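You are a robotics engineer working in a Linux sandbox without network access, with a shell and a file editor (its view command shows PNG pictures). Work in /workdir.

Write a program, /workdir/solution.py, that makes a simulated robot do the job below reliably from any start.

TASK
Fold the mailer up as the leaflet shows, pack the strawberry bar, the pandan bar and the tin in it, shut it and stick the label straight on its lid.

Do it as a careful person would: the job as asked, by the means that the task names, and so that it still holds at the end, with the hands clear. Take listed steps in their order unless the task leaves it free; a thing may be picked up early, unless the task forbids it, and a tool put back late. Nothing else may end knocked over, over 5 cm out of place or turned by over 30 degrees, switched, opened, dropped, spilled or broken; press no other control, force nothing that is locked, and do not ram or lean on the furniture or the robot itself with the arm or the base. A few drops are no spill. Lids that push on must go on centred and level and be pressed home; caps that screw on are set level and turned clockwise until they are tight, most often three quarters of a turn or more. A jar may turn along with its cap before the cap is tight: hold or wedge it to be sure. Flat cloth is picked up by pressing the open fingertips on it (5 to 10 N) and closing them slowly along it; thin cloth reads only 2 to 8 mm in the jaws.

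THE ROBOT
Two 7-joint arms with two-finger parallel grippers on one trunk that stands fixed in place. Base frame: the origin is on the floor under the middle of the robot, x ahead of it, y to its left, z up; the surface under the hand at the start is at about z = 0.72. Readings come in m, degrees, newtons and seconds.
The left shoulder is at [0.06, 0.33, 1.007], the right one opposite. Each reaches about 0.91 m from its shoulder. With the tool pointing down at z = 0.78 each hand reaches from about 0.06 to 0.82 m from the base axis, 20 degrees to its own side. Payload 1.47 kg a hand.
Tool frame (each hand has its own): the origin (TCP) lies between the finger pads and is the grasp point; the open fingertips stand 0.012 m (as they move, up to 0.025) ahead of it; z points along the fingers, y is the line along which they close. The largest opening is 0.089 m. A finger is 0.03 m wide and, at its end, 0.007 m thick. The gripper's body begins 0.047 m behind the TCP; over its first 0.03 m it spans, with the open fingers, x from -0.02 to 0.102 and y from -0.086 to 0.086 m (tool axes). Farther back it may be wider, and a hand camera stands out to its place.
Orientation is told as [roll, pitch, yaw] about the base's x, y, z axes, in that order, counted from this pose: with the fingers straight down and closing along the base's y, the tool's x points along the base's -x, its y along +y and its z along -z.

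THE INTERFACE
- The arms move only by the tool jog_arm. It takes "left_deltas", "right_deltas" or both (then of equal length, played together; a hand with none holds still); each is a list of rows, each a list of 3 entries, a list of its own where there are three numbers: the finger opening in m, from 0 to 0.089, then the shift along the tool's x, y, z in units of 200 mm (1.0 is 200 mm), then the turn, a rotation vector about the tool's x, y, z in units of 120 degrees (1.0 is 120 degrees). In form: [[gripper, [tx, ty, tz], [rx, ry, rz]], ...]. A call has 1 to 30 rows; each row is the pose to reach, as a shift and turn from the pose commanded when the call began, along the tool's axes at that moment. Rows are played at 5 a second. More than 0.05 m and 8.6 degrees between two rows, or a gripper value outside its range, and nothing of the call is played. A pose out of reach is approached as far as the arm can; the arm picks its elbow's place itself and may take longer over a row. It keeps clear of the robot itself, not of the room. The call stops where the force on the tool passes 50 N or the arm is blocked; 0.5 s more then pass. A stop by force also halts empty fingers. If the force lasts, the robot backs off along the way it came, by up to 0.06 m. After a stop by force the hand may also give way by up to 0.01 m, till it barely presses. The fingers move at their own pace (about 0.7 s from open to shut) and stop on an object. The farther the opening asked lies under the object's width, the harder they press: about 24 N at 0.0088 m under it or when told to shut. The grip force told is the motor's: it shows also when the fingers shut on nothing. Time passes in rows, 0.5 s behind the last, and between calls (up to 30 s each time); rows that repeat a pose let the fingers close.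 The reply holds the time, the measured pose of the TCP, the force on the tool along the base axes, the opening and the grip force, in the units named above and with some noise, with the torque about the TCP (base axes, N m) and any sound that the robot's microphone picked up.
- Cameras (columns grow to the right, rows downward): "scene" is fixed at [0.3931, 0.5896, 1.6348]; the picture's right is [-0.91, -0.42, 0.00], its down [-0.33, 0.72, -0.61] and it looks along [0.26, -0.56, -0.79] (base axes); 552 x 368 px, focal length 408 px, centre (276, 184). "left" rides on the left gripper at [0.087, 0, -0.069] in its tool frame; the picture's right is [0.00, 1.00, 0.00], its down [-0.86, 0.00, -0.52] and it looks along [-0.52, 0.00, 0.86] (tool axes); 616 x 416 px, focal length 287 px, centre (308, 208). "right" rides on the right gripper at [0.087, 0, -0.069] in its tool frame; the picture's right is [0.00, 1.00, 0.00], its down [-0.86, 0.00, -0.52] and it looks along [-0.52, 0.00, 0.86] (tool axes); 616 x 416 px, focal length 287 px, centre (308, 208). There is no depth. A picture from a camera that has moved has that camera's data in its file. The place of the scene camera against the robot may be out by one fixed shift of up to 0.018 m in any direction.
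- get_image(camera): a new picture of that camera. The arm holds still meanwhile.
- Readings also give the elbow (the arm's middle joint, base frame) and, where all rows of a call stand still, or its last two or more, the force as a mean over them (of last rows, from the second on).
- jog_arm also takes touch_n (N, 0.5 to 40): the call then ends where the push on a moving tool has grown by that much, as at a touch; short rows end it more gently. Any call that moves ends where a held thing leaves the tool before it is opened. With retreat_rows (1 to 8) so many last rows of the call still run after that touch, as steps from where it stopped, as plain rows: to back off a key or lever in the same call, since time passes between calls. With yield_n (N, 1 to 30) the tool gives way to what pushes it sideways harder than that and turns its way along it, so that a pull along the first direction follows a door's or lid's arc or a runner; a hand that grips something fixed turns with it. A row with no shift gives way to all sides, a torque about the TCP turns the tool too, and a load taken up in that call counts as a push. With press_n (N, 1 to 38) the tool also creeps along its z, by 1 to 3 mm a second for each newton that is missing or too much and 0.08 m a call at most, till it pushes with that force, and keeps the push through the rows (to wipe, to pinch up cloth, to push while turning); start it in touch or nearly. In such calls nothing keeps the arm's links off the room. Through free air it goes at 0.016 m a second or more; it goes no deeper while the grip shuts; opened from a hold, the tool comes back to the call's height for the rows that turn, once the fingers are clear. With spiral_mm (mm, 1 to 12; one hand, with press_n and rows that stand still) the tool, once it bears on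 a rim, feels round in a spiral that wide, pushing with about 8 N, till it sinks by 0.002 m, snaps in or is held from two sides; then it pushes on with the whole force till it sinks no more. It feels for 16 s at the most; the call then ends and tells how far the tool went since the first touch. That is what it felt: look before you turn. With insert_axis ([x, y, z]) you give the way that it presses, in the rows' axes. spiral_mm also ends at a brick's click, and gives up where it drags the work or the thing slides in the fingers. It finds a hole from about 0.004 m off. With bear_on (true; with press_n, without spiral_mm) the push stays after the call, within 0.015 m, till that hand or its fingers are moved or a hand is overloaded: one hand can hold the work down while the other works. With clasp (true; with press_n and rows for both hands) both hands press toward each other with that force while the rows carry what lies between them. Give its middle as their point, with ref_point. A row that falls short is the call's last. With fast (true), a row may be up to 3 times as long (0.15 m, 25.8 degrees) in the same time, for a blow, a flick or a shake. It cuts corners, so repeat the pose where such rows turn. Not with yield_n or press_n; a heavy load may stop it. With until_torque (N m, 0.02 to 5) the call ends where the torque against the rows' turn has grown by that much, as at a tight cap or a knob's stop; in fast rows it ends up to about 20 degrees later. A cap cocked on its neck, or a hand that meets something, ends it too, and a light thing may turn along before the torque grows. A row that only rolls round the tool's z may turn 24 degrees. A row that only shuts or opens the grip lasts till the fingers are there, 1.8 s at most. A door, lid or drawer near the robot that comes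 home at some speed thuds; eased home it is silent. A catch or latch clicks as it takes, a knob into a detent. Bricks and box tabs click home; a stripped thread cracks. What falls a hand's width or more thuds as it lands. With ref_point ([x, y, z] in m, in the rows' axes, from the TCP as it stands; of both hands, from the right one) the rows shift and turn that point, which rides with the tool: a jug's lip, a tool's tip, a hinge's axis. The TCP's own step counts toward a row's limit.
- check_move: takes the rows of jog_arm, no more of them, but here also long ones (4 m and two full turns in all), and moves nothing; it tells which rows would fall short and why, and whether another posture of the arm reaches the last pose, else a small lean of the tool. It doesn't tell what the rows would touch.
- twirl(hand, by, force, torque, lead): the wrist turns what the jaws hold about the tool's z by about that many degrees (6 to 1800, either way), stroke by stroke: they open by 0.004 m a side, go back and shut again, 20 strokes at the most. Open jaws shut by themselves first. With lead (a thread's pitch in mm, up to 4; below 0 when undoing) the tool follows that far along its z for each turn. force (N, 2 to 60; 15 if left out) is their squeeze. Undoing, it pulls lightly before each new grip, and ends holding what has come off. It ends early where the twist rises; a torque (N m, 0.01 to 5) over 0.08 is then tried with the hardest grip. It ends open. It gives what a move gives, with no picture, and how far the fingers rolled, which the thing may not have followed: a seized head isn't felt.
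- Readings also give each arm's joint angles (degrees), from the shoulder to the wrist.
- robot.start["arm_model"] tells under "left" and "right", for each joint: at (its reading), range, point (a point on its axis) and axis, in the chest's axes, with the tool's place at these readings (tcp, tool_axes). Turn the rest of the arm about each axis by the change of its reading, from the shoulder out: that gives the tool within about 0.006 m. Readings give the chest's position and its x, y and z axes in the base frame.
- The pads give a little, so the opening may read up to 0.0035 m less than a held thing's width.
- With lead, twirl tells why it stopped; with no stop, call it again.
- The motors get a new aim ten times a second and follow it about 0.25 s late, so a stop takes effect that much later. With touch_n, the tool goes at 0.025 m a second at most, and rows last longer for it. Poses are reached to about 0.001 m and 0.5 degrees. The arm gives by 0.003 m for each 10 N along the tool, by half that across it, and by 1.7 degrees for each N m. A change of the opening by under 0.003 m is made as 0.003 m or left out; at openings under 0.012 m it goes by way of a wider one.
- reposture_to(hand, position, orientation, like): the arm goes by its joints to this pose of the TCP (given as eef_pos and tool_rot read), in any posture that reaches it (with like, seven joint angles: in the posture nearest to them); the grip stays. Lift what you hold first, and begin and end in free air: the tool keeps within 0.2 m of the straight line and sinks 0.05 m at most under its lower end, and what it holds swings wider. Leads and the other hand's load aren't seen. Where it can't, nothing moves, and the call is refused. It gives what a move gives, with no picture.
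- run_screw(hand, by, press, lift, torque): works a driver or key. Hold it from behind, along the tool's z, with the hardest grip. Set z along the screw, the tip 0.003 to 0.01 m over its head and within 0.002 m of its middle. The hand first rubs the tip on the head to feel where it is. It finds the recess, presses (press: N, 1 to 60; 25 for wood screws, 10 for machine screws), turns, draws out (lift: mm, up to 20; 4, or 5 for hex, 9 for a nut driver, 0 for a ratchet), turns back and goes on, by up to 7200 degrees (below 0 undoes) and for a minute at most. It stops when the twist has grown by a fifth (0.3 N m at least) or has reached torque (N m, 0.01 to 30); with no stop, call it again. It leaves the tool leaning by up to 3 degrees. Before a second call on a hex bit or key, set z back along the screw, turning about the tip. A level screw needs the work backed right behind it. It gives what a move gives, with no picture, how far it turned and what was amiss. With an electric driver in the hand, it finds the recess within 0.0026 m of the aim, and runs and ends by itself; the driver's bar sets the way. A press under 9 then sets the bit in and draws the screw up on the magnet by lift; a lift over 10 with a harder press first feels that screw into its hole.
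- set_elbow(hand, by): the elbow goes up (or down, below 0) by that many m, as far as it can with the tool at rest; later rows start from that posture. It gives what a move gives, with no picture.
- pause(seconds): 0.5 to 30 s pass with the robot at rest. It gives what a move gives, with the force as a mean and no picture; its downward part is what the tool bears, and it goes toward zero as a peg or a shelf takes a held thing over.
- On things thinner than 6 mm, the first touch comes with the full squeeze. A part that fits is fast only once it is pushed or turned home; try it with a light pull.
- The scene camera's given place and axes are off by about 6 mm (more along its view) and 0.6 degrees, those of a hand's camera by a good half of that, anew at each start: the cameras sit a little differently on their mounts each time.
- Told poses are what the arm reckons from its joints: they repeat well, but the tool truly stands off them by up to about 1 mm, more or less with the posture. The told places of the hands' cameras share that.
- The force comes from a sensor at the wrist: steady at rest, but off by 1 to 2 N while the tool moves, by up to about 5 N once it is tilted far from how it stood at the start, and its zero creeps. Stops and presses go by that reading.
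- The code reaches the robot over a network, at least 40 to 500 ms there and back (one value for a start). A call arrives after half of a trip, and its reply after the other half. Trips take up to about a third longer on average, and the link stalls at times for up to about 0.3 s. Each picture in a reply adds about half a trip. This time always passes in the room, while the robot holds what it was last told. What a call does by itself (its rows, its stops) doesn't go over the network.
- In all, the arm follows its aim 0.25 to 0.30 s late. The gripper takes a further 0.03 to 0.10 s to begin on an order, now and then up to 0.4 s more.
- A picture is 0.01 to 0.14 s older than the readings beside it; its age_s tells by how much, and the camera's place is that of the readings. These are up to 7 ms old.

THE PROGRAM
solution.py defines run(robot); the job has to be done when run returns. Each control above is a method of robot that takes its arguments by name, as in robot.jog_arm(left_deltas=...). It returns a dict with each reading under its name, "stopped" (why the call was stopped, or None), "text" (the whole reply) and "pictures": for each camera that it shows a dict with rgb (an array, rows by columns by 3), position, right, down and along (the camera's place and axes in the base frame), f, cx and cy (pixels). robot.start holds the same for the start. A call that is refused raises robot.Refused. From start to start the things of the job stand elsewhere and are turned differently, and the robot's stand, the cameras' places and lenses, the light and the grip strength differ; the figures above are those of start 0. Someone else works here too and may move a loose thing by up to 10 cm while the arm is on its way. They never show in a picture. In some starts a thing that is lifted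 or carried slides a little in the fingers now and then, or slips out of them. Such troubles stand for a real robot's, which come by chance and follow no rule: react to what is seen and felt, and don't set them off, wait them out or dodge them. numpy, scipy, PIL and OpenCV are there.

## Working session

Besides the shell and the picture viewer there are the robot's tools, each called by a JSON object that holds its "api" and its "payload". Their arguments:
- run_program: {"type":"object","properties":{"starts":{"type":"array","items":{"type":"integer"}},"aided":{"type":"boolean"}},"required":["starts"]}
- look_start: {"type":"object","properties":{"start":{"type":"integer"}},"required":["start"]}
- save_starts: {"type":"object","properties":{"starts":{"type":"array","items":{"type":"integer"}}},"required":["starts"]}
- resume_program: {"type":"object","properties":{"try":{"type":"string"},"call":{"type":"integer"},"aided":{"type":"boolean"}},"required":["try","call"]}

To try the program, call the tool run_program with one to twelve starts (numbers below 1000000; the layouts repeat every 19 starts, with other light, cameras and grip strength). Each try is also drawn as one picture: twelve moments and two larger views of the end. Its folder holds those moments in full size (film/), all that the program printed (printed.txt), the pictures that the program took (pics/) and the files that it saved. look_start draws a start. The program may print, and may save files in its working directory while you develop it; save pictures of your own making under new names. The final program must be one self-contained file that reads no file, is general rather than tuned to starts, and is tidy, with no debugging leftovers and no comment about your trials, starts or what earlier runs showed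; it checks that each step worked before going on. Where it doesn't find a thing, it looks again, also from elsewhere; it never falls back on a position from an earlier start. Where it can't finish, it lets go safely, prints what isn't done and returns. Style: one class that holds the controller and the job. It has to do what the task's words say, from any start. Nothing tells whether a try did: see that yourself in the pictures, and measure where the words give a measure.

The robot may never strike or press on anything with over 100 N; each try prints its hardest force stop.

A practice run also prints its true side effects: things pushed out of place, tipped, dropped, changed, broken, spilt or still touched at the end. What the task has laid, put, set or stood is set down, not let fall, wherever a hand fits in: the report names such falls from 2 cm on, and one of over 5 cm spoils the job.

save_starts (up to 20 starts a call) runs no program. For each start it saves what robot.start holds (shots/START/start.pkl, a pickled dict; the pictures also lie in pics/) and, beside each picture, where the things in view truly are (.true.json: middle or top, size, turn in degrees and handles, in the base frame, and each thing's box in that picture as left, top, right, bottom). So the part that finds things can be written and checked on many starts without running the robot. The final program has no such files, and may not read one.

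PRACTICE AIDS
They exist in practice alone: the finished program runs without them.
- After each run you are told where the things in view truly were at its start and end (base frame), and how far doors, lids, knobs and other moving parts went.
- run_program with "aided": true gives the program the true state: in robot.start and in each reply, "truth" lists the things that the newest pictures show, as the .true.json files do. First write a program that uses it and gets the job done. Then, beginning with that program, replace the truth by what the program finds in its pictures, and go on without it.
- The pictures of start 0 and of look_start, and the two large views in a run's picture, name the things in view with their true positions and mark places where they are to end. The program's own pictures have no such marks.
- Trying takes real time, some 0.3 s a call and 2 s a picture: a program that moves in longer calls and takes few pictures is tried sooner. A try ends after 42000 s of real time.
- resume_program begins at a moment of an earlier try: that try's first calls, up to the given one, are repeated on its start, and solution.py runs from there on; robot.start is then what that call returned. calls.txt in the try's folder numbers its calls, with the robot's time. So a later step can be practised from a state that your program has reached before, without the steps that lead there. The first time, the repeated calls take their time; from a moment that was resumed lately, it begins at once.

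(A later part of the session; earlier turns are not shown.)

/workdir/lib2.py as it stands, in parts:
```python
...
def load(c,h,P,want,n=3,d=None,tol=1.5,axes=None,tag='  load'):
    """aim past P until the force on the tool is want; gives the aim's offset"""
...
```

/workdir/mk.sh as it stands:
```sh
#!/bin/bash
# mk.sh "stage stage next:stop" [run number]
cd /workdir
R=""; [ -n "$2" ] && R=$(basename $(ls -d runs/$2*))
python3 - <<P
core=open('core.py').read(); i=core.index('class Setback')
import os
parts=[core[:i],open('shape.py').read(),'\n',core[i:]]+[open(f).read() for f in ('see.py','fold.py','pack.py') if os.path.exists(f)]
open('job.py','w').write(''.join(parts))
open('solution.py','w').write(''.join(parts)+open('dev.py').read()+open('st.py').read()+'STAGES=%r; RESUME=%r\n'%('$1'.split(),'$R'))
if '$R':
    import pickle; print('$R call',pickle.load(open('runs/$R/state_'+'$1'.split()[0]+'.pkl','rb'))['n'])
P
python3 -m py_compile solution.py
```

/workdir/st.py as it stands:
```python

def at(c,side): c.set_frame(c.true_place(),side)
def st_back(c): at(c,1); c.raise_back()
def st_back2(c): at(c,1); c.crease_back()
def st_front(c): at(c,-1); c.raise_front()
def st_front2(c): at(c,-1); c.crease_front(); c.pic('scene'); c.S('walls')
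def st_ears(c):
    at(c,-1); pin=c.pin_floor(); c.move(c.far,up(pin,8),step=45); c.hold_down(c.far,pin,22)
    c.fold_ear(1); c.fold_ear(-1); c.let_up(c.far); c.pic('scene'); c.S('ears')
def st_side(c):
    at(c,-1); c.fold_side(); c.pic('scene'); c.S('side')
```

{"api": "resume_program", "payload": {"try": "031_start8", "call": 59, "aided": true}}

```text
start 8: the program ran to its end; ended at 186 s after 44 calls; force stops 0; side effects: none; picture: runs/032_start8/film.png
truly, at the start (base frame, m): mailer middle [0.415, 0.062, 0.721], turned -90.0 degrees; strawberry bar middle [0.591, -0.286, 0.735], turned 170.0 degrees; mailer inside top [0.419, 0.062, 0.723], turned -90.0 degrees; pandan bar middle [0.58, -0.359, 0.735], turned 173.0 degrees; tin middle [0.479, -0.305, 0.738], turned 172.0 degrees; label middle [0.549, 0.342, 0.795], turned -88.0 degrees; mailer left back ear middle [0.508, 0.177, 0.721], turned to 0.0 degrees (shut 90.0, open 0.0); mailer left lid wing middle [0.601, 0.171, 0.721], turned to 0.0 degrees (shut 90.0, open 0.0); mailer back wall middle [0.509, 0.061, 0.721], turned to -0.0 degrees (shut 90.0, open 0.0); mailer left outer wall middle [0.415, 0.193, 0.721], turned to -0.0 degrees (shut 90.0, open 0.0); mailer left wall top middle [0.416, 0.234, 0.721], turned to 0.0 degrees (shut 90.0, open 0.0); mailer lid middle [0.601, 0.061, 0.721], turned to -0.0 degrees (shut 90.0, open 0.0); label feeder middle [0.586, 0.343, 0.757], turned -88.0 degrees; mailer left inner wall middle [0.416, 0.274, 0.721], turned to 0.0 degrees (shut 90.0, open 0.0); mailer left front ear middle [0.323, 0.178, 0.721], turned to -0.0 degrees (shut 90.0, open 0.0); mailer tuck flap middle [0.69, 0.06, 0.721], turned to -0.0 degrees (shut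 90.0, open 0.0)
truly, at the end (base frame, m): mailer middle [0.416, 0.062, 0.721], turned -89.0 degrees; mailer inside top [0.42, 0.062, 0.723], turned -89.0 degrees; pandan bar middle [0.58, -0.359, 0.735], turned 173.0 degrees; label middle [0.549, 0.342, 0.795], turned -88.0 degrees; mailer front wall middle [0.346, 0.061, 0.756], turned to 68.7 degrees (shut 90.0, open 0.0); mailer back wall middle [0.487, 0.063, 0.756], turned to 67.4 degrees (shut 90.0, open 0.0); mailer right wall top middle [0.418, -0.11, 0.722], turned to -0.1 degrees (shut 90.0, open 0.0); mailer right inner wall middle [0.419, -0.15, 0.722], turned to 0.2 degrees (shut 90.0, open 0.0); mailer right outer wall middle [0.418, -0.069, 0.722], turned to 0.0 degrees (shut 90.0, open 0.0); mailer right front ear middle [0.371, -0.034, 0.764], turned to 78.5 degrees (shut 90.0, open 0.0); mailer lid middle [0.512, 0.063, 0.845], turned to 10.8 degrees (shut 90.0, open 0.0); mailer left back ear middle [0.485, 0.178, 0.755], turned to -0.9 degrees (shut 90.0, open 0.0); mailer left front ear middle [0.343, 0.176, 0.754], turned to -4.6 degrees (shut 90.0, open 0.0); mailer right back ear middle [0.465, -0.033, 0.764], turned to 77.5 degrees (shut 90.0, open 0.0); mailer left outer wall middle [0.414, 0.193, 0.722], turned to 0.0 degrees (shut 90.0, open 0.0); mailer left lid wing middle [0.507, 0.173, 0.845], turned to 6.8 degrees (shut 90.0, open 0.0)
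truly, parts that move: mailer left back ear turns from 90 (shut) to 0 (open) degrees: 0 at the start, -0.9 to 0 on the way, -0.9 at the end; mailer left lid wing turns from 90 (shut) to 0 (open) degrees: 0 at the start, 0 to 20 on the way, 6.8 at the end; mailer back wall turns from 90 (shut) to 0 (open) degrees: -0 at the start, -0 to 80.9 on the way, 67.4 at the end; mailer left outer wall turns from 90 (shut) to 0 (open) degrees: -0 at the start, -0 to 0.2 on the way, 0 at the end; mailer left wall top turns from 90 (shut) to 0 (open) degrees: 0 at the start, -0.5 to 0 on the way, -0.3 at the end; mailer lid turns from 90 (shut) to 0 (open) degrees: -0 at the start, -0 to 28.8 on the way, 10.8 at the end; mailer left inner wall turns from 90 (shut) to 0 (open) degrees: 0 at the start, 0 to 0.5 on the way, 0.3 at the end; mailer left front ear turns from 90 (shut) to 0 (open) degrees: -0 at the start, -14.6 to 0.2 on the way, -4.6 at the end
== front2 @59 t=108
  ease right 8 [ 74  -8  -6 126 -13  48 150]
130: F -2.0 0.2 0.8 g 0/21 | front=128 |
over: F -11.4 7.9 20.6 g 0/22 | front=145 Lfe=-15 Rfe=-15 | 3 -1 1 -89.0 
walls: F -0.1 0.2 -0.6 g 0/21 | front=76 Lfe=-5 Rfe=-5 | 3 -1 1 -89.0 
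== ears @77 t=139
ear 1: F 1.7 1.0 0.5 g 0/21 | back=81 Rbe=25 |
ear 3: F -0.7 2.3 0.7 g 0/20 | back=78 Rbe=60 |
ear 5: F 0.5 1.7 -0.4 g 0/21 | back=75 Rbe=93 |
ear 7: F -0.2 1.7 -0.1 g 0/20 | back=72 Rbe=137 |
ear end: F -0.5 1.7 0.1 g 0/20 | back=68 Rbe=151 |
ear rest: F 0.1 0.9 -0.2 g 0/20 | Rbe=78 |
  ease right 14 [ 14 -45   9 157  37  53  -1]
ear 1: F -1.3 1.0 -0.7 g 0/21 | front=79 Rfe=28 |
ear 3: F -1.1 1.4 -0.3 g 0/20 | Rfe=60 |
ear 5: F -0.3 1.8 -0.2 g 0/21 | Rfe=102 |
ear 7: F 0.9 1.0 0.5 g 0/21 | front=72 Rfe=138 |
ear end: F 0.7 1.5 0.0 g 0/20 | front=69 Rfe=151 |
ear rest: F -0.1 0.5 -0.1 g 0/20 | Rfe=78 |
ears: F -0.0 0.6 -0.2 g 0/21 |  |
== side @103 t=186
```

```bash
cd /workdir; sed -i "s/c.let_up(c.far); c.pic('scene'); c.S('ears')/c.let_up(c.far); c.stand_back(); c.pic('scene'); c.S('ears')/; s/at(c,-1); c.fold_side(); c.pic/at(c,-1); c.stand_back(); c.fold_side(); c.stand_back(); c.pic/" st.py; ./mk.sh "side next:stop" 032
```

```text
032_start8 call 103
```

{"api": "resume_program", "payload": {"try": "032_start8", "call": 103, "aided": true}}

```text
start 8: the program ran to its end; ended at 253 s after 43 calls; force stops 0; side effects: none; picture: runs/033_start8/film.png
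truly, at the start (base frame, m): mailer middle [0.415, 0.062, 0.721], turned -90.0 degrees; strawberry bar middle [0.591, -0.286, 0.735], turned 170.0 degrees; mailer inside top [0.419, 0.062, 0.723], turned -90.0 degrees; pandan bar middle [0.58, -0.359, 0.735], turned 173.0 degrees; tin middle [0.479, -0.305, 0.738], turned 172.0 degrees; label middle [0.549, 0.342, 0.795], turned -88.0 degrees; mailer left back ear middle [0.508, 0.177, 0.721], turned to 0.0 degrees (shut 90.0, open 0.0); mailer left lid wing middle [0.601, 0.171, 0.721], turned to 0.0 degrees (shut 90.0, open 0.0); mailer back wall middle [0.509, 0.061, 0.721], turned to -0.0 degrees (shut 90.0, open 0.0); mailer left outer wall middle [0.415, 0.193, 0.721], turned to -0.0 degrees (shut 90.0, open 0.0); mailer left wall top middle [0.416, 0.234, 0.721], turned to 0.0 degrees (shut 90.0, open 0.0); mailer lid middle [0.601, 0.061, 0.721], turned to -0.0 degrees (shut 90.0, open 0.0); label feeder middle [0.586, 0.343, 0.757], turned -88.0 degrees; mailer left inner wall middle [0.416, 0.274, 0.721], turned to 0.0 degrees (shut 90.0, open 0.0); mailer left front ear middle [0.323, 0.178, 0.721], turned to -0.0 degrees (shut 90.0, open 0.0); mailer tuck flap middle [0.69, 0.06, 0.721], turned to -0.0 degrees (shut 90.0, open 0.0)
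truly, at the end (base frame, m): mailer middle [0.415, 0.061, 0.721], turned -89.0 degrees; strawberry bar middle [0.591, -0.286, 0.735], turned 170.0 degrees; mailer inside top [0.419, 0.061, 0.723], turned -89.0 degrees; pandan bar middle [0.58, -0.359, 0.735], turned 173.0 degrees; tin middle [0.479, -0.305, 0.738], turned 172.0 degrees; label middle [0.549, 0.342, 0.795], turned -88.0 degrees; mailer left lid wing middle [0.507, 0.172, 0.845], turned to 6.8 degrees (shut 90.0, open 0.0); mailer right lid wing middle [0.513, -0.048, 0.844], turned to 0.0 degrees (shut 90.0, open 0.0); mailer tuck flap middle [0.53, 0.063, 0.931], turned to 0.0 degrees (shut 90.0, open 0.0); mailer right front ear middle [0.368, -0.041, 0.763], turned to 63.2 degrees (shut 90.0, open 0.0); mailer right back ear middle [0.464, -0.034, 0.764], turned to 76.9 degrees (shut 90.0, open 0.0); mailer lid middle [0.512, 0.062, 0.845], turned to 10.8 degrees (shut 90.0, open 0.0); mailer left back ear middle [0.484, 0.177, 0.755], turned to -0.9 degrees (shut 90.0, open 0.0); mailer left front ear middle [0.342, 0.175, 0.754], turned to -4.6 degrees (shut 90.0, open 0.0); mailer left wall top middle [0.413, 0.233, 0.722], turned to -0.3 degrees (shut 90.0, open 0.0); mailer right wall top middle [0.418, -0.111, 0.722], turned to -0.0 degrees (shut 90.0, open 0.0)
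truly, parts that move: mailer left back ear turns from 90 (shut) to 0 (open) degrees: 0 at the start, -0.9 to 0 on the way, -0.9 at the end; mailer left lid wing turns from 90 (shut) to 0 (open) degrees: 0 at the start, 0 to 6.9 on the way, 6.8 at the end; mailer back wall turns from 90 (shut) to 0 (open) degrees: -0 at the start, -0 to 80.9 on the way, 67.4 at the end; mailer left outer wall turns from 90 (shut) to 0 (open) degrees: -0 at the start, -0 to 0.1 on the way, 0 at the end; mailer left wall top turns from 90 (shut) to 0 (open) degrees: 0 at the start, -0.5 to 0 on the way, -0.3 at the end; mailer lid turns from 90 (shut) to 0 (open) degrees: -0 at the start, -0 to 11 on the way, 10.8 at the end; mailer left inner wall turns from 90 (shut) to 0 (open) degrees: 0 at the start, 0 to 0.5 on the way, 0.3 at the end; mailer left front ear turns from 90 (shut) to 0 (open) degrees: -0 at the start, -14.6 to 0.2 on the way, -4.6 at the end
== side @103 t=186
  ease right 4 [  29  -15   -3  129    2   65 -162]
edge [-0.  -8.1  0.3]: F -0.1 0.1 0.4 g 89/0 |  |
scooped: F -0.0 0.7 3.7 g 89/0 |  |
side 22: F -0.0 0.3 -0.2 g 89/0 |  |
side 50: F 0.1 0.5 0.1 g 75/0 |  |
side up: F -0.0 0.6 0.1 g 18/0 |  |
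roll 0: F -0.2 0.6 0.0 g 18/0 |  |
roll 2: F -0.2 0.5 0.3 g 18/0 |  |
roll 4: F -0.2 0.6 0.0 g 18/0 |  |
swap: F -0.2 -0.0 0.4 g 0/23 |  |
open: F -0.2 -0.0 0.3 g 80/0 |  |
astride: F -0.1 0.5 0.1 g 80/0 |  |
roll 118: F -0.1 0.2 0.2 g 55/0 |  |
roll 142: F -0.2 0.2 0.4 g 41/0 | Rfe=73 |
roll 166: F -0.0 0.3 0.5 g 22/0 |  |
12: F -0.0 0.1 0.3 g 12/0 |  |
squeeze: F -0.1 0.2 0.3 g 0/21 |  |
free: F -0.1 -0.2 0.1 g 30/0 | Rfe=63 |
side: F -0.2 0.3 0.4 g 30/0 |  |
== next @146 t=253
```

```bash
cd /workdir; cat > lg.py <<'E'
import pickle,sys,numpy as np,glob
np.set_printoptions(suppress=True,linewidth=200)
L=pickle.load(open(glob.glob(f'/workdir/runs/{sys.argv[1]}*/log.pkl')[0],'rb'))
for o in L:
    if int(sys.argv[2])<=o['n']<int(sys.argv[3]) and 'left_eef_pos' in o:
        print(o['n'],o['name'][:4],*[f"{h[0]} {np.round(np.array(o[h+'_eef_pos'])*1000,1)} {o[h+'_tool_rot']} g{o[h+'_grip_width']*1000:.1f} F{o[h+'_contact_force']} T{o[h+'_wrist_torque']} q{np.round(o[h+'_joint angles']).astype(int)}" for h in (sys.argv[4:] or ('left','right'))])
E
python3 lg.py 033 108 124 right; python3 lg.py 033 113 118 left
```

```text
108 repo r [ 416.  -150.1  989.9] [2.3, 0.1, 6.9] g0.0 F[-0.1, -0.1, 0.4] T[0.02, -0.02, 0.0] q[  29  -15   -3  129    2   65 -161]
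109 jog_ r [ 415.6 -150.8  743.7] [2.4, 0.0, 6.9] g88.9 F[-0.1, -0.1, 0.1] T[0.01, 0.0, -0.01] q[  28   14   -2  144    7   21 -167]
110 jog_ r [ 415.5 -150.9  734.3] [2.4, -0.1, 7.0] g88.9 F[0.1, -0.3, 0.7] T[-0.01, -0.02, 0.02] q[  28   16   -1  144    8   19 -167]
111 jog_ r [ 415.4 -150.9  734.3] [2.4, -0.1, 7.0] g88.9 F[-0.3, -0.1, 0.4] T[0.0, -0.02, 0.0] q[  28   15   -1  145    8   19 -167]
112 jog_ r [ 415.2 -150.9  734.4] [2.4, -0.1, 7.0] g88.9 F[-0.2, -0.2, 0.3] T[0.03, -0.02, 0.0] q[  28   16   -1  145    8   19 -167]
113 jog_ r [ 415.1 -151.   734.4] [2.4, -0.2, 7.0] g88.9 F[-0.2, -0.2, 0.3] T[0.02, -0.02, 0.01] q[  28   16   -1  145    8   19 -167]
114 jog_ r [ 415.2 -150.9  734.4] [2.4, -0.2, 7.0] g88.9 F[-0.2, -0.1, 0.4] T[0.02, -0.04, 0.0] q[  28   16   -1  145    8   19 -167]
115 jog_ r [ 414.4 -145.2  734.6] [2.4, -0.2, 7.0] g88.9 F[-0.1, -0.2, 0.2] T[0.03, -0.02, 0.01] q[  28   16   -1  144    7   19 -166]
116 jog_ r [ 414.9 -143.8  735. ] [2.3, -0.2, 6.7] g88.9 F[2.2, -4.7, 0.1] T[0.0, -0.07, 0.02] q[  29   16   -1  144    7   19 -166]
117 jog_ r [ 414.3 -141.6  736.5] [2.1, -0.4, 6.8] g88.9 F[-0.3, -2.6, 5.0] T[-0.2, -0.13, -0.05] q[  29   16   -1  144    6   20 -165]
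118 jog_ r [ 414.1 -139.   736.8] [2.2, -0.2, 6.9] g88.9 F[-0.7, -1.5, 3.0] T[-0.12, -0.06, -0.03] q[  29   16   -1  144    7   20 -165]
119 jog_ r [ 413.9 -136.2  737.3] [2.4, -0.1, 7.0] g88.9 F[-0.1, -0.1, 0.4] T[0.03, -0.02, 0.0] q[  29   16   -1  144    7   20 -165]
120 jog_ r [ 412.2 -134.6  740.6] [2.9, -14.0, 6.3] g88.9 F[0.7, -2.0, 2.9] T[-0.11, 0.02, 0.09] q[  44   14  -13  154   -3   -2 -153]
121 jog_ r [ 423.6 -134.4  742.4] [5.1, -14.1, -9.3] g88.9 F[0.0, -0.7, 3.7] T[-0.13, 0.04, 0.07] q[  52   16  -21  152    2   -1 -140]
122 jog_ r [ 423.4 -133.5  747.7] [5.3, -14.1, -9.4] g88.9 F[0.0, -0.2, -0.1] T[0.03, -0.01, 0.04] q[  53   14  -22  152    1    0 -140]
123 jog_ r [ 422.5 -126.   792.9] [10.2, -11.7, -9.1] g88.9 F[0.0, -0.3, -0.2] T[0.06, -0.01, 0.05] q[  44    4  -13  153   10    8 -151]
113 jog_ l [414.9  85.6 750.4] [1.8, -20.5, -89.6] g0.0 F[2.8, -2.8, 31.8] T[-0.01, -0.06, 0.01] q[ 26  16   7 142  57  17  70]
114 jog_ l [415.   85.5 750.4] [1.7, -20.4, -89.6] g0.0 F[3.0, -1.7, 30.1] T[0.01, -0.05, -0.03] q[ 26  16   7 142  56  17  70]
115 jog_ l [414.9  85.5 750.4] [1.7, -20.4, -89.6] g0.0 F[2.9, -1.8, 30.0] T[-0.01, -0.07, -0.02] q[ 26  16   7 142  56  17  70]
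116 jog_ l [414.9  85.5 750.4] [1.7, -20.4, -89.5] g0.0 F[2.9, -1.7, 30.2] T[0.01, -0.06, -0.02] q[ 26  16   7 142  56  17  70]
117 jog_ l [414.9  85.5 750.4] [1.7, -20.4, -89.6] g0.0 F[2.9, -1.7, 30.1] T[0.01, -0.07, -0.01] q[ 26  16   7 142  56  17  70]
```

```bash
cd /workdir && ls && cat core.py
```

```text
__pycache__
core.py
dev.py
e1.py
e2.py
e3.py
e4.py
fitk.py
fold.py
geo.py
job.py
kin.py
lg.py
lib0.py
lib1.py
lib2.py
m2.py
mk.sh
model.py
pics
runs
shape.py
shots
solution.py
st.py
start0
t1.py
tools_geo.py
tools_list.py
up.py
v
vis.py
import re

import cv2
import numpy as np
from scipy.spatial.transform import Rotation

HANDS = ('left', 'right')
X, Y, Z = np.eye(3)
DOWN = np.diag([-1., 1., -1.])
HALF_TURN = np.diag([-1., -1., 1.])
JOINT_STIFFNESS = np.array([380., 450., 1500., 2500., 1500., 330., 1e4])
OPEN = 89.
CLEAR = 270.


def sin(deg):
    return np.sin(np.radians(deg))


def cos(deg):
    return np.cos(np.radians(deg))


def compass(deg):
    return np.array([cos(deg), sin(deg), 0.])


def turn(axis, deg):
    return cv2.Rodrigues(np.radians(deg) * np.asarray(axis, float))[0]


def tool(camera, lean_x=0., lean_y=0.):
    """Fingers down, the camera toward a compass angle, the wrist leaning toward +x and +y."""
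    return turn(Y, lean_x) @ turn(X, -lean_y) @ turn(Z, camera - 180) @ DOWN


def finger_reach(opening):
    """How far the fingertips stand ahead of the TCP."""
    return np.sqrt(55. ** 2 - (opening / 2 - 9) ** 2) - 29.9


def pose(point, axes, opening=0., offset=(0, 0, 0)):
    """The pose (TCP, axes, opening) that puts a point, offset from between the fingertips, at point."""
    return np.asarray(point, float) - axes @ (offset + finger_reach(opening) * Z), axes, opening


def shifted(p, by):
    return p[0] + by, p[1], p[2]


def up(p, by):
    return shifted(p, by * Z)


def opened(p, opening):
    return p[0], p[1], opening


def flipped(p):
    return p[0], p[1] @ HALF_TURN, p[2]


class Setback(Exception):
    pass


class Job:
    def __init__(self, robot):
        self.robot = robot
        self.reply = robot.start
        self.aim = {h: self.measured(h) for h in HANDS}
        self.chain = {h: self.read_chain(h) for h in HANDS}
        self.table = 720.
        self.held = {}
        self.set_frame((0, 0, 0))

    # ---- frames and readings

    def set_frame(self, place, side=1):
        """Work in the frame at (x, y, yaw) on the table; side -1 mirrors it and swaps the hands."""
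        self.origin = np.array([place[0], place[1], self.table])
        self.mirror = np.diag([1., side, 1.])
        self.axes = turn(Z, place[2]) @ self.mirror
        self.side = side
        self.near, self.far = HANDS[::side]

    def to_base(self, p):
        return self.origin + self.axes @ p[0], self.axes @ p[1] @ self.mirror, p[2]

    def to_frame(self, p):
        return self.axes.T @ (p[0] - self.origin), self.axes.T @ p[1] @ self.mirror, p[2]

    def measured(self, hand):
        axes = Rotation.from_euler('xyz', self.reply[hand + '_tool_rot'], degrees=True).as_matrix() @ DOWN
        return 1000 * np.array(self.reply[hand + '_eef_pos']), axes, self.opening(hand)

    def opening(self, hand):
        return float(np.clip(1000 * self.reply[hand + '_grip_width'], 0, OPEN))

    def aimed(self, hand):
        return self.to_frame(self.aim[hand])

    def actual(self, hand):
        return self.to_frame(self.measured(hand))

    def force(self, hand):
        return self.axes.T @ self.reply[hand + '_contact_force']

    # ---- arm model

    def read_chain(self, hand):
        model, chest = self.robot.start['arm_model'][hand], np.array(self.robot.start['chest position'])
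        axis = np.array(model['axis'])
        axis /= np.linalg.norm(axis, axis=1)[:, None]
        cross = np.array([np.cross(np.eye(3), a) for a in axis])
        return dict(at=np.radians(model['at']), limit=np.radians(model['range']), axis=axis, cross=cross,
                    cross2=cross @ cross, point=model['point'] + chest, tcp=model['tcp'] + chest,
                    axes=Rotation.from_matrix(np.array(model['tool_axes']).T).as_matrix())

    def forward(self, hand, q):
        """TCP (m), tool axes, and each joint's point and axis at the joint angles q."""
        c = self.chain[hand]
        d = (q - c['at'])[:, None, None]
        turns = np.eye(3) + np.sin(d) * c['cross'] + (1 - np.cos(d)) * c['cross2']
        rot, shift, points, axes = np.eye(3), np.zeros(3), np.empty((7, 3)), np.empty((7, 3))
        for i in range(7):
            points[i], axes[i] = rot @ c['point'][i] + shift, rot @ c['axis'][i]
            rot = rot @ turns[i]
            shift = points[i] - rot @ c['point'][i]
        return rot @ c['tcp'] + shift, rot @ c['axes'], points, axes

    def inverse(self, hand, target, q, rest=None):
        """Joint angles near q that reach a base-frame pose, or None."""
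        low, high = self.chain[hand]['limit'].T
        for _ in range(40):
            tcp, rot, points, axes = self.forward(hand, q)
            error = np.r_[target[0] / 1000 - tcp, 0.3 * Rotation.from_matrix(target[1] @ rot.T).as_rotvec()]
            jac = np.vstack([np.cross(axes, tcp - points).T, 0.3 * axes.T])
            inv = jac.T @ np.linalg.inv(jac @ jac.T + 1e-4 * np.eye(6))
            step = inv @ error
            if rest is not None:
                pull = 0.3 * (rest - q) * [0, 0, 1, 0, 0.3, 0, 0]
                step += pull - inv @ (jac @ pull)
            size = np.abs(step).max()
            q = np.clip(q + step * min(1, 0.3 / (size + 1e-9)), low + 0.02, high - 0.02)
            if size < 3e-3:
                break
        return q if np.linalg.norm(error) < 0.003 else None

    def posture(self, hand, path):
        """The most comfortable way to follow a path: its ease (degrees to spare) and first joint angles."""
        c = self.chain[hand]
        targets = [self.to_base(p) for p in path]
        away = targets[0][0] / 1000 - c['point'][0]
        heading = np.degrees(np.arctan2(away[1], away[0])) * c['axis'][0][2]
        best = -99., None
        for wrist in ((0, 60), (80, 60), (-80, 60)):
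            for spin in (-115, 0, 115):
                rest = np.radians([heading, 10, 0, 115, *wrist, spin])
                angles = [self.inverse(hand, targets[0], rest, rest)]
                while angles[-1] is not None and len(angles) < len(targets):
                    angles.append(self.inverse(hand, targets[len(angles)], angles[-1]))
                if angles[-1] is None:
                    continue
                q, limit = np.degrees(angles), np.degrees(c['limit'])
                ease = min(40, (q - limit[:, 0]).min(), (limit[:, 1] - q).min(), 1.5 * (178 - q[:, 3].max()),
                           q[:, 3].min() - 25)
                ease -= 0.05 * np.abs(q[:, [2, 4]]).max(0).sum()
                if ease > best[0]:
                    best = ease, q[0]
            if best[0] > 30:
                break
        return best

    def compliance(self, hand):
        """How many mm the tool gives for each newton on it."""
        tcp, _, points, axes = self.forward(hand, np.radians(self.reply[hand + '_joint angles']))
        jac = self.axes.T @ np.cross(axes, tcp - points).T
        return 1000 * (jac / JOINT_STIFFNESS) @ jac.T + 0.05 * np.eye(3)

    # ---- moves

    def call(self, name, **arguments):
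        self.reply = getattr(self.robot, name)(**arguments)
        return self.reply

    def rows(self, paths, step, angle):
        """Cut the hands' paths (of equal length) into rows of at most step mm and angle degrees."""
        last = {h: self.aim[h] for h in paths}
        rows = {h: [] for h in paths}
        for stage in zip(*paths.values()):
            goal = {h: self.to_base(p) for h, p in zip(paths, stage)}
            spin = {h: Rotation.from_matrix(last[h][1].T @ goal[h][1]).as_rotvec(degrees=True) for h in paths}
            count = max(max(np.linalg.norm(goal[h][0] - last[h][0]) / step, np.linalg.norm(spin[h]) / angle)
                        for h in paths)
            count = max(1, int(np.ceil(count - 1e-3)))
            for h in paths:
                for part in np.arange(1, count + 1) / count:
                    rows[h].append((last[h][0] + part * (goal[h][0] - last[h][0]),
                                    last[h][1] @ turn(spin[h], part), goal[h][2]))
            last = goal
        return rows

    def deltas(self, hand, rows):
        place, axes, _ = self.aim[hand]
        return [[float(g) / 1000, (axes.T @ (p - place) / 200).tolist(),
                 (Rotation.from_matrix(axes.T @ r).as_rotvec(degrees=True) / 120).tolist()] for p, r, g in rows]

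    def move(self, hand, *path, other=None, step=35, angle=7.5, settle=0, carrying=False, **options):
        """Follow the path (and the other hand its own); False where the robot stopped or fell short."""
        paths = {hand: path}
        if other:
            paths[HANDS[hand == 'left']] = other
        rows = {h: r + r[-1:] * settle for h, r in self.rows(paths, step, angle).items()}
        while rows[hand]:
            size = int(np.ceil(len(rows[hand]) / np.ceil(len(rows[hand]) / 22)))
            reply = self.call('jog_arm', **{h + '_deltas': self.deltas(h, r[:size]) for h, r in rows.items()}, **options)
            self.aim.update({h: r[size - 1] for h, r in rows.items()})
            if reply['stopped']:
                self.recover_aims(rows)
                if carrying or 'held thing left' not in reply['text']:
                    return False
                size = int(re.search(r'in row (\d+)', reply['text']).group(1))
                ahead = self.rows({h: [self.to_frame(r[size - 1])] for h, r in rows.items()}, step, angle)
                rows = {h: ahead[h] + r[size:] for h, r in rows.items()}
            elif 'out of reach' in reply['text'] or 'would meet' in reply['text']:
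                self.aim.update({h: opened(self.measured(h), self.aim[h][2]) for h in rows})
                return False
            else:
                rows = {h: r[size:] for h, r in rows.items()}
        return True

    def recover_aims(self, moving):
        """A stop makes both arms aim where they stand: take that over, and restore a hold on the card."""
        holds = {h: self.aimed(h) for h in self.held if h not in moving}
        self.aim = {h: opened(self.measured(h), self.aim[h][2]) for h in HANDS}
        stop = self.reply
        for h, at in holds.items():
            self.move(h, at, step=5)
        self.reply = {**self.reply, 'text': stop['text']}

    def rise(self, hand, height=CLEAR):
        here = self.aimed(hand)
        if here[0][2] < height - 5:
            self.move(hand, up(here, height - here[0][2]), step=45)

    def approach(self, hand, path, height=CLEAR):
        """Bring a free hand high over the path's first pose, in a posture that can follow all of it."""
        over = up(path[0], max(0, height - path[0][0][2]))
        ease, angles = self.posture(hand, [over, *path])
        if angles is None:
            raise Setback(f'the {hand} arm cannot reach its work')
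        self.rise(hand, height)
        place, axes, _ = self.to_base(over)
        self.call('reposture_to', hand=hand, position=(place / 1000).tolist(), like=angles.tolist(),
                  orientation=Rotation.from_matrix(axes @ DOWN).as_euler('xyz', degrees=True).tolist())
        self.aim[hand] = place, axes, self.aim[hand][2]
        return ease

    def touch(self, hand, goal, force=3, step=3):
        """Move toward goal until something is felt; the pose there, or None."""
        start = self.aimed(hand)[0]
        if self.move(hand, goal, step=step, touch_n=force):
            return None
        way = (goal[0] - start) / np.linalg.norm(goal[0] - start)
        stop = start + (self.actual(hand)[0] - start) @ way * way, *goal[1:]
        self.aim[hand] = self.to_base(stop)
        return stop

    def bear(self, hand, at, force, tries=3, within=1.5, along=np.eye(3)):
        """Aim past a pose until the force on the tool is the wanted one (along some directions)."""
        give = self.compliance(hand)
        offset = -give @ force
        for _ in range(tries):
            self.move(hand, shifted(at, offset), step=4, settle=1)
            error = along @ (force - self.force(hand))
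            if np.linalg.norm(error) < within:
                break
            offset = offset - give @ error

    def hold_down(self, hand, at, force=28):
        """Pin the card to the table with closed fingertips."""
        at = self.touch(hand, up(at, -8), step=4)
        if at is None:
            raise Setback('no card under the holding hand')
        self.held[hand] = at
        self.bear(hand, self.held[hand], force * Z, within=3)

    def let_up(self, hand, by=30):
        at = self.held.pop(hand)
        self.move(hand, at, step=5)
        self.move(hand, up(at, by))
```

```bash
cd /workdir && cat shape.py fold.py
```

```text
# The blank in mm: x toward the lid, y to the left. Each panel: parent, hinge point, hinge axis, outline.
def blank_panels():
    def box(x0, x1, y0, y1):
        return [(x0, y0), (x1, y0), (x1, y1), (x0, y1)]

    panels = {
        'floor': (None, (0, 0), X, box(-56.4, 56.4, -93, 93)),
        'front': ('floor', (-56.4, 0), Y, box(-131, -56.4, -90, 90)),
        'back': ('floor', (56.4, 0), -Y, box(56.4, 131.7, -90, 90)),
        'lid': ('back', (131.7, 0), -Y, box(131.7, 241.5, -82, 82)),
        'tuck': ('lid', (241.5, 0), -Y, [(241.5, -77.5), (290, -77.5), (304, -71.5), (310, -57.5),
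                                         (310, 57.5), (304, 71.5), (290, 77.5), (241.5, 77.5)])}
    ear = [(58.5, 89.8), (129, 89.8), (127.5, 117), (113.5, 142), (58.5, 142)]
    for side, sign in (('left ', 1), ('right ', -1)):
        for name, parent, hinge, outline in (
                ('back ear', 'back', 89.8, ear),
                ('front ear', 'front', 89.8, [(-x, y) for x, y in ear]),
                ('outer', 'floor', 93, box(-57.5, 57.5, 93, 168.4)),
                ('top', side + 'outer', 168.4, box(-54, 54, 168.4, 175.2)),
                ('inner', side + 'top', 175.2, [(-53.5, 175.2), (53.5, 175.2), (50.5, 248.5), (-50.5, 248.5)]),
                ('wing', 'lid', 81.8, [(134.5, 81.8), (235, 81.8), (212, 147.5), (180, 147.5), (160, 130), (144, 108)])):
            panels[side + name] = parent, (0, sign * hinge), sign * X, [(x, sign * y) for x, y in outline]
    return panels


PANELS = blank_panels()

# Lifting by an edge: fold angle, push on the edge (N), fingertip past the edge, yaw, pitch, roll, opening.
BACK_LIFT = [(5, 6, 6, -28, 6, 14), (12, 5.5, 6, -27, 8, 16), (22, 5, 6, -26, 10, 18), (35, 4, 7, -23, 10, 20),
             (50, 2, 8, -17, 10, 20), (65, 0, 10, -10, 10, 20), (80, 0, 13, -3, 10, 20), (90, 0, 15, 0, 5, 20)]
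FRONT_LIFT = [(12, 6.5, 6, -9, 5, 14, 89), (20, 6.5, 6, -8, 7, 14, 89), (30, 6, 6, -7, 10, 12, 89),
              (40, 5, 7, -5, 12, 10, 89), (48, 4, 8, -3, 14, 8, 76), (55, 3, 9, -2, 14, 8, 60),
              (62, 2, 10, 0, 14, 8, 44), (70, 0, 11, 0, 14, 8, 28)]
SIDE_LIFT = [(5, 4.5, 6, -9, 5, 14, 89), (12, 4, 6, -9, 7, 14, 89), (22, 4, 6, -8, 10, 12, 89),
             (35, 3, 7, -6, 14, 10, 89), (50, 2, 8, -3, 18, 6, 75), (62, 0, 10, 0, 20, 3, 55),
             (74, 0, 12, 0, 20, 0, 35), (84, 0, 12, 0, 20, 0, 18)]
# Sweeping an ear: angle round its hinge, radius, height, camera, lean toward x, lean toward y.
EAR_SWEEP = {
    1: [(-32, 52, 14, 0, 8, 44), (-15, 46, 14, 0, 8, 44), (5, 45, 14, 0, 6, 44), (25, 45, 15, 0, 3, 44),
        (45, 45, 17, 3, 0, 45), (65, 45, 19, 6, -3, 46), (85, 44, 22, 10, -5, 46), (105, 44, 22, 14, -6, 46),
        (120, 44, 21, 17, -6, 46), (133, 44, 20, 20, -6, 46)],
    -1: [(-32, 52, 11, 0, -10, 28), (-15, 46, 11, 0, -10, 28), (5, 45, 11, 0, -9, 28), (25, 45, 13, 4, -6, 28),
         (45, 45, 16, 10, -3, 30), (65, 45, 19, 18, 0, 32), (85, 44, 22, 26, 0, 34), (105, 44, 22, 32, 0, 36),
         (120, 44, 21, 36, 0, 38), (133, 44, 20, 38, 0, 40)]}


def panel_frames(folds):
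    """Each panel's rotation and shift from the flat blank, for the given fold angles."""
    frames = {None: (np.eye(3), np.zeros(3))}
    for name, (parent, hinge, axis, _) in PANELS.items():
        rot, shift = frames[parent]
        fold, pivot = turn(axis, folds.get(name, 0)), np.array([*hinge, 1.5])
        frames[name] = rot @ fold, shift + rot @ (pivot - fold @ pivot)
    return frames


def panel_point(folds, name, point):
    rot, shift = panel_frames(folds)[name]
    return rot @ point + shift


def hook_axes(outward, aside, yaw, pitch, roll):
    """Fingers closing along a compass angle, the wrist leaning outward by pitch and aside by roll."""
    return turn(Z, outward - aside * yaw) @ turn(Y, pitch) @ turn(X, -aside * roll) @ tool(90)


def on_hinge(hinge, outward, aside, along, angle, radius, depth, yaw, pitch, roll, opening=OPEN):
    """The outer finger's trailing corner against the underside of a panel turned by angle about its hinge."""
    point = (compass(outward) * (hinge + radius * cos(angle) + 1.5 * sin(angle)) + compass(outward + 90) * along
             + Z * (1.5 + radius * sin(angle) - 1.5 * cos(angle)))
    return pose(point, hook_axes(outward, aside, yaw, pitch, roll), opening, (14 * aside, opening / 2, -depth))


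def on_wing(angle, radius, depth, yaw, pitch, roll, along=121):
    return on_hinge(56.4, 0, 1, along, angle, radius, depth, yaw, pitch, roll)


def on_front(*how):
    return flipped(on_hinge(56.4, 180, -1, -58, *how))


    # ---- folding

    def scoop(self, edge, outward, aside, flip, pin, push):
        """Get the outer finger's pad behind a panel's edge while the far hand pins the floor at pin.

        One corner of the pad is pressed to the edge and rolled up with it, then the other corner is swung
        in lower down. Gives the edge's offset from where it was expected.
        """
        hand, out, lift = self.near, compass(outward), 28 * sin(14) + 0.5

        def corner(gap, height, *tilt):
            p = pose([*edge, height] + gap * out, hook_axes(outward, aside, *tilt), OPEN, (-14 * aside, OPEN / 2, 0))
            return flipped(p) if flip else p

        self.move(self.far, up(pin, 8), other=[corner(7, 10, 6, 2.5, 0)], step=45)
        down = self.touch(hand, corner(7, -6, 6, 2.5, 0), force=2, step=2)
        height = down[0][2] - corner(7, 0, 6, 2.5, 0)[0][2]
        self.hold_down(self.far, pin, 33)
        contact = corner(0, height, 6, 2.5, 0)
        self.move(hand, corner(1, height, 6, 2.5, 0), step=3)
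        self.bear(hand, contact, (push + 1) * out + 1.5 * Z, tries=4, within=1.2, along=np.outer(out, out) + np.outer(Z, Z))
        offset = (self.actual(hand)[0] - contact[0]) @ out * out + height * Z
        self.S(f'edge {offset.round(1)}')
        by = offset - self.compliance(hand) @ (push * out)
        self.move(hand, shifted(corner(0, lift, 6, 3, 14), by), step=5, angle=4)
        self.move(hand, shifted(corner(0, lift, 0, 3.5, 14), by), shifted(corner(4, lift, -9, 5, 14), by), step=5, angle=3)
        self.S('scooped')
        return offset

    def pressed(self, path, steps, offset, outward, slant=0.):
        """A lifting path aimed into the edge, so that the pad keeps its friction hold."""
        give, out = self.compliance(self.near), compass(outward)
        result = []
        for p, (angle, push, *_) in zip(path, steps):
            along = cos(slant) * (cos(angle) * out + sin(angle) * Z) + sin(slant) * compass(outward + 90)
            result.append(shifted(p, (offset @ along - offset[2] * along[2]) * along + offset[2] * Z - push * give @ along))
        return result

    def raise_back(self):
        near, far = self.near, self.far
        path = [flipped(on_wing(angle, 164.8, *rest)) for angle, _, *rest in BACK_LIFT]
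        first = flipped(pose([237, 97, 0], hook_axes(19.3, 1, 6, 2.5, 0), OPEN, (-14, OPEN / 2, 0)))
        pin = pose([-25, -40, 7], tool(-90, -5, -18))
        self.approach(near, [first, path[0], path[-1]])
        self.approach(far, [pin])
        offset = self.scoop((230.4, 95), 19.3, 1, True, pin, 6.5)
        lift = self.pressed(path, BACK_LIFT, offset, 0, 19.3)
        self.move(near, lift[0], step=6, angle=4)
        self.move(near, *lift[1:3], step=10)
        self.move(near, *lift[3:], step=18)
        self.S('back up')
        self.move(near, *path[-2:2:-1], shifted(path[3], [16, 0, -4]), shifted(path[3], [20, 0, 100]), step=25)
        self.let_up(far)

    def crease_back(self):
        near, far = self.near, self.far
        hook = [on_wing(24, 178, 12, -19, 12, 20)] + [on_wing(angle, 165, 12, yaw, 12, 20) for angle, yaw in
                                                      ((26, -19), (40, -19), (55, -15), (70, -8), (82, -3))]
        over = [on_wing(angle, radius, 0, 0, 10, 20, 112) for angle, radius in
                ((94, 150), (105, 147), (118, 144), (130, 142), (143, 140), (153, 140), (160, 140))]
        pin = pose([0, -205, 5], tool(0, 0, -15))
        self.approach(near, [hook[0], hook[-1], over[3], over[-1]])
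        self.approach(far, [pin])
        self.move(far, up(pin, 8), other=[up(hook[0], 20)], step=45)
        self.hold_down(far, pin, 30)
        self.move(near, *hook, *over[:5], step=20)
        self.move(near, *over[5:], step=8, settle=1)
        self.S('over')
        back = on_wing(66, 168, 10, 0, 15, 20)
        self.move(near, *over[-2::-1], on_wing(80, 152, 0, 0, 15, 20), back, shifted(back, [10, 70, 40]), step=25)
        self.let_up(far); self.pic('scene'); self.S('rest')

    def raise_front(self):
        near, far = self.near, self.far
        path = [on_front(angle, 74.6, *rest) for angle, _, *rest in FRONT_LIFT]
        first = flipped(pose([-138, 30, 0], hook_axes(180, -1, 6, 2.5, 0), OPEN, (14, OPEN / 2, 0)))
        pin = pose([12, -15, 9], tool(-90, 0, -22))
        over = [on_front(angle, 63, 0, 0, 14, 8, 22) for angle in (80, 90)]
        self.approach(near, [first, path[1], path[-1], over[-1]])
        self.approach(far, [pin])
        offset = self.scoop((-131, 30), 180, -1, True, pin, 6.5)
        lift = self.pressed(path, FRONT_LIFT, offset, 180)
        self.move(near, *lift[:3], step=8)
        self.move(near, *lift[3:], *over, step=7)
        self.S('front up')
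        rest = [on_front(angle, 76, 12, 0, 14, 8, 22) for angle in (68, 54, 36)]
        self.move(near, over[0], *rest, shifted(rest[-1], [-14, 0, 0]), shifted(rest[-1], [-16, 0, 60]), step=12)
        self.let_up(far)

    def crease_front(self):
        near, far = self.near, self.far

        def behind(angle, radius, depth):
            point = [-56.4 - radius * cos(angle) - 1.5 * sin(angle), -40, 1.5 + radius * sin(angle) - 1.5 * cos(angle)]
            return pose(point, tool(75, -14, 10), 0, (10, 7, -depth))

        hook = [behind(32, 86, 12)] + [behind(angle, 75, 12) for angle in (36, 50, 64)]
        over = [behind(angle, 63, 0) for angle in (78, 92, 105, 118, 130, 142, 151, 158)]
        pin = pose([0, -190, 5], tool(0, 0, -18))
        self.approach(near, [hook[0], over[1], over[-1]])
        self.approach(far, [pin])
        self.move(far, up(pin, 8), other=[up(hook[0], 30)], step=45)
        self.hold_down(far, pin, 32)
        self.move(near, *hook, *over[:5], step=12)
        self.S('130')
        self.move(near, *over[5:], step=6, settle=1)
        self.S('over')
        self.move(near, *over[-2::-1], behind(60, 80, 12), behind(66, 170, 12), step=15)
        self.let_up(far)
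        self.stand_back()

    def fold_ear(self, end):
        """Sweep the ear of the back (end 1) or front (end -1) wall round, pushing low down by its foot."""
        path = [pose([end * (56.4 + 0.2 * z - radius * sin(angle)), 89.8 + radius * cos(angle), z], tool(*lean))
                for angle, radius, z, *lean in EAR_SWEEP[end]]
        start = shifted(path[0], [0, 45, 20])
        self.approach(self.near, [start, *path[::3]])
        self.move(self.near, up(start, 60), start, path[0], step=45)
        for i in (1, 3, 5, 7):
            self.move(self.near, *path[i:i + 2], step=8)
            self.S(f'ear {i}')
        self.move(self.near, *path[9:], step=8, settle=1)
        self.S('ear end')
        self.move(self.near, *path[-2:3:-1], shifted(path[4], [0, 50, 40]), step=15)
        self.S('ear rest')

    def pin_floor(self):
        pin = pose([0, -15, 9], tool(-90, 0, -20))
        self.approach(self.far, [pin])
        return pin

    def fold_side(self):
        near, far = self.near, self.far
        path = [on_hinge(93, 90, 1, 14, angle, 155.2, *rest) for angle, _, *rest in SIDE_LIFT]
        first = pose([14, 255, 0], hook_axes(90, 1, 6, 2.5, 0), OPEN, (-14, OPEN / 2, 0))

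        def rolled(roll, reach, pitch, opening, finger):
            point = panel_point({'left outer': 90, 'left top': roll / 2, 'left inner': roll / 2}, 'left inner',
                                (-4, 175.2 + reach, 0))
            return pose(point, tool(180, 0, pitch), opening, (0, finger * opening / 2, 0))

        over = [rolled(roll, 62, 20, 18, 1) for roll in (5, 20, 35, 50, 65, 78)]
        self.approach(near, [first, path[1], path[-1], over[-1]])
        offset = self.scoop((14, 248.5), 90, 1, False, self.pin_floor(), 4.5)
        lift = self.pressed(path, SIDE_LIFT, offset, 90)
        self.move(near, lift[0], step=6, angle=4)
        self.move(near, *lift[1:3], step=10)
        self.S('side 22')
        self.move(near, *lift[3:5], step=12)
        self.S('side 50')
        self.move(near, *lift[5:], step=12)
        self.S('side up')
        for i in (0, 2, 4):
            self.move(near, *over[i:i + 2], step=8)
            self.S(f'roll {i}')
        self.let_up(far, 10)
        self.move(far, shifted(self.aimed(far), [0, -50, 140]))
        self.move(near, rolled(88, 60, 20, 18, 1), *(rolled(88, 58, 20, g, 1) for g in (12, 6, 0)), step=5)
        self.move(near, rolled(90, 55, -10, 0, -1), step=5)
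        self.S('swap')
        self.move(near, *(rolled(92, 54, -10, g, -1) for g in range(8, 81, 8)), step=6)
        self.S('open')
        self.move(near, rolled(95, 54, 12, 80, -1), step=6, angle=4)
        self.S('astride')
        for rolls in ((102, 110, 118), (126, 134, 142), (150, 158, 166)):
            steps = []
            for roll in rolls:
                pitch, reach = np.interp(roll, (95, 140, 175), (12, 6, 0)), np.interp(roll, (95, 170), (54, 48))
                y = panel_point({'left outer': 90, 'left top': roll / 2, 'left inner': roll / 2}, 'left inner', (0, 175.2 + reach, 0))[1]
                steps.append(rolled(roll, reach, pitch, (95.5 - y) / cos(pitch), -1))
            self.move(near, *steps, step=6)
            self.S(f'roll {rolls[-1]}')
        astride = pose([-4, 89.6, 28], tool(180), 12)
        self.move(near, astride, step=5)
        self.S('12')
        self.move(near, opened(astride, 0), settle=2)
        self.S('squeeze')
        self.move(near, opened(astride, 30), settle=1)
        self.move(near, opened(up(astride, 80), 30))
        self.S('free')

    def stand_back(self):
        """Both hands up and apart."""
        for hand in HANDS:
            self.rise(hand)
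        ends = []
        for hand, sign in ((self.near, 1), (self.far, -1)):
            here = self.aimed(hand)
            ends.append(shifted(here, Y * sign * max(0, 170 - sign * here[0][1])))
        self.move(self.near, ends[0], other=ends[1:], step=45)
```

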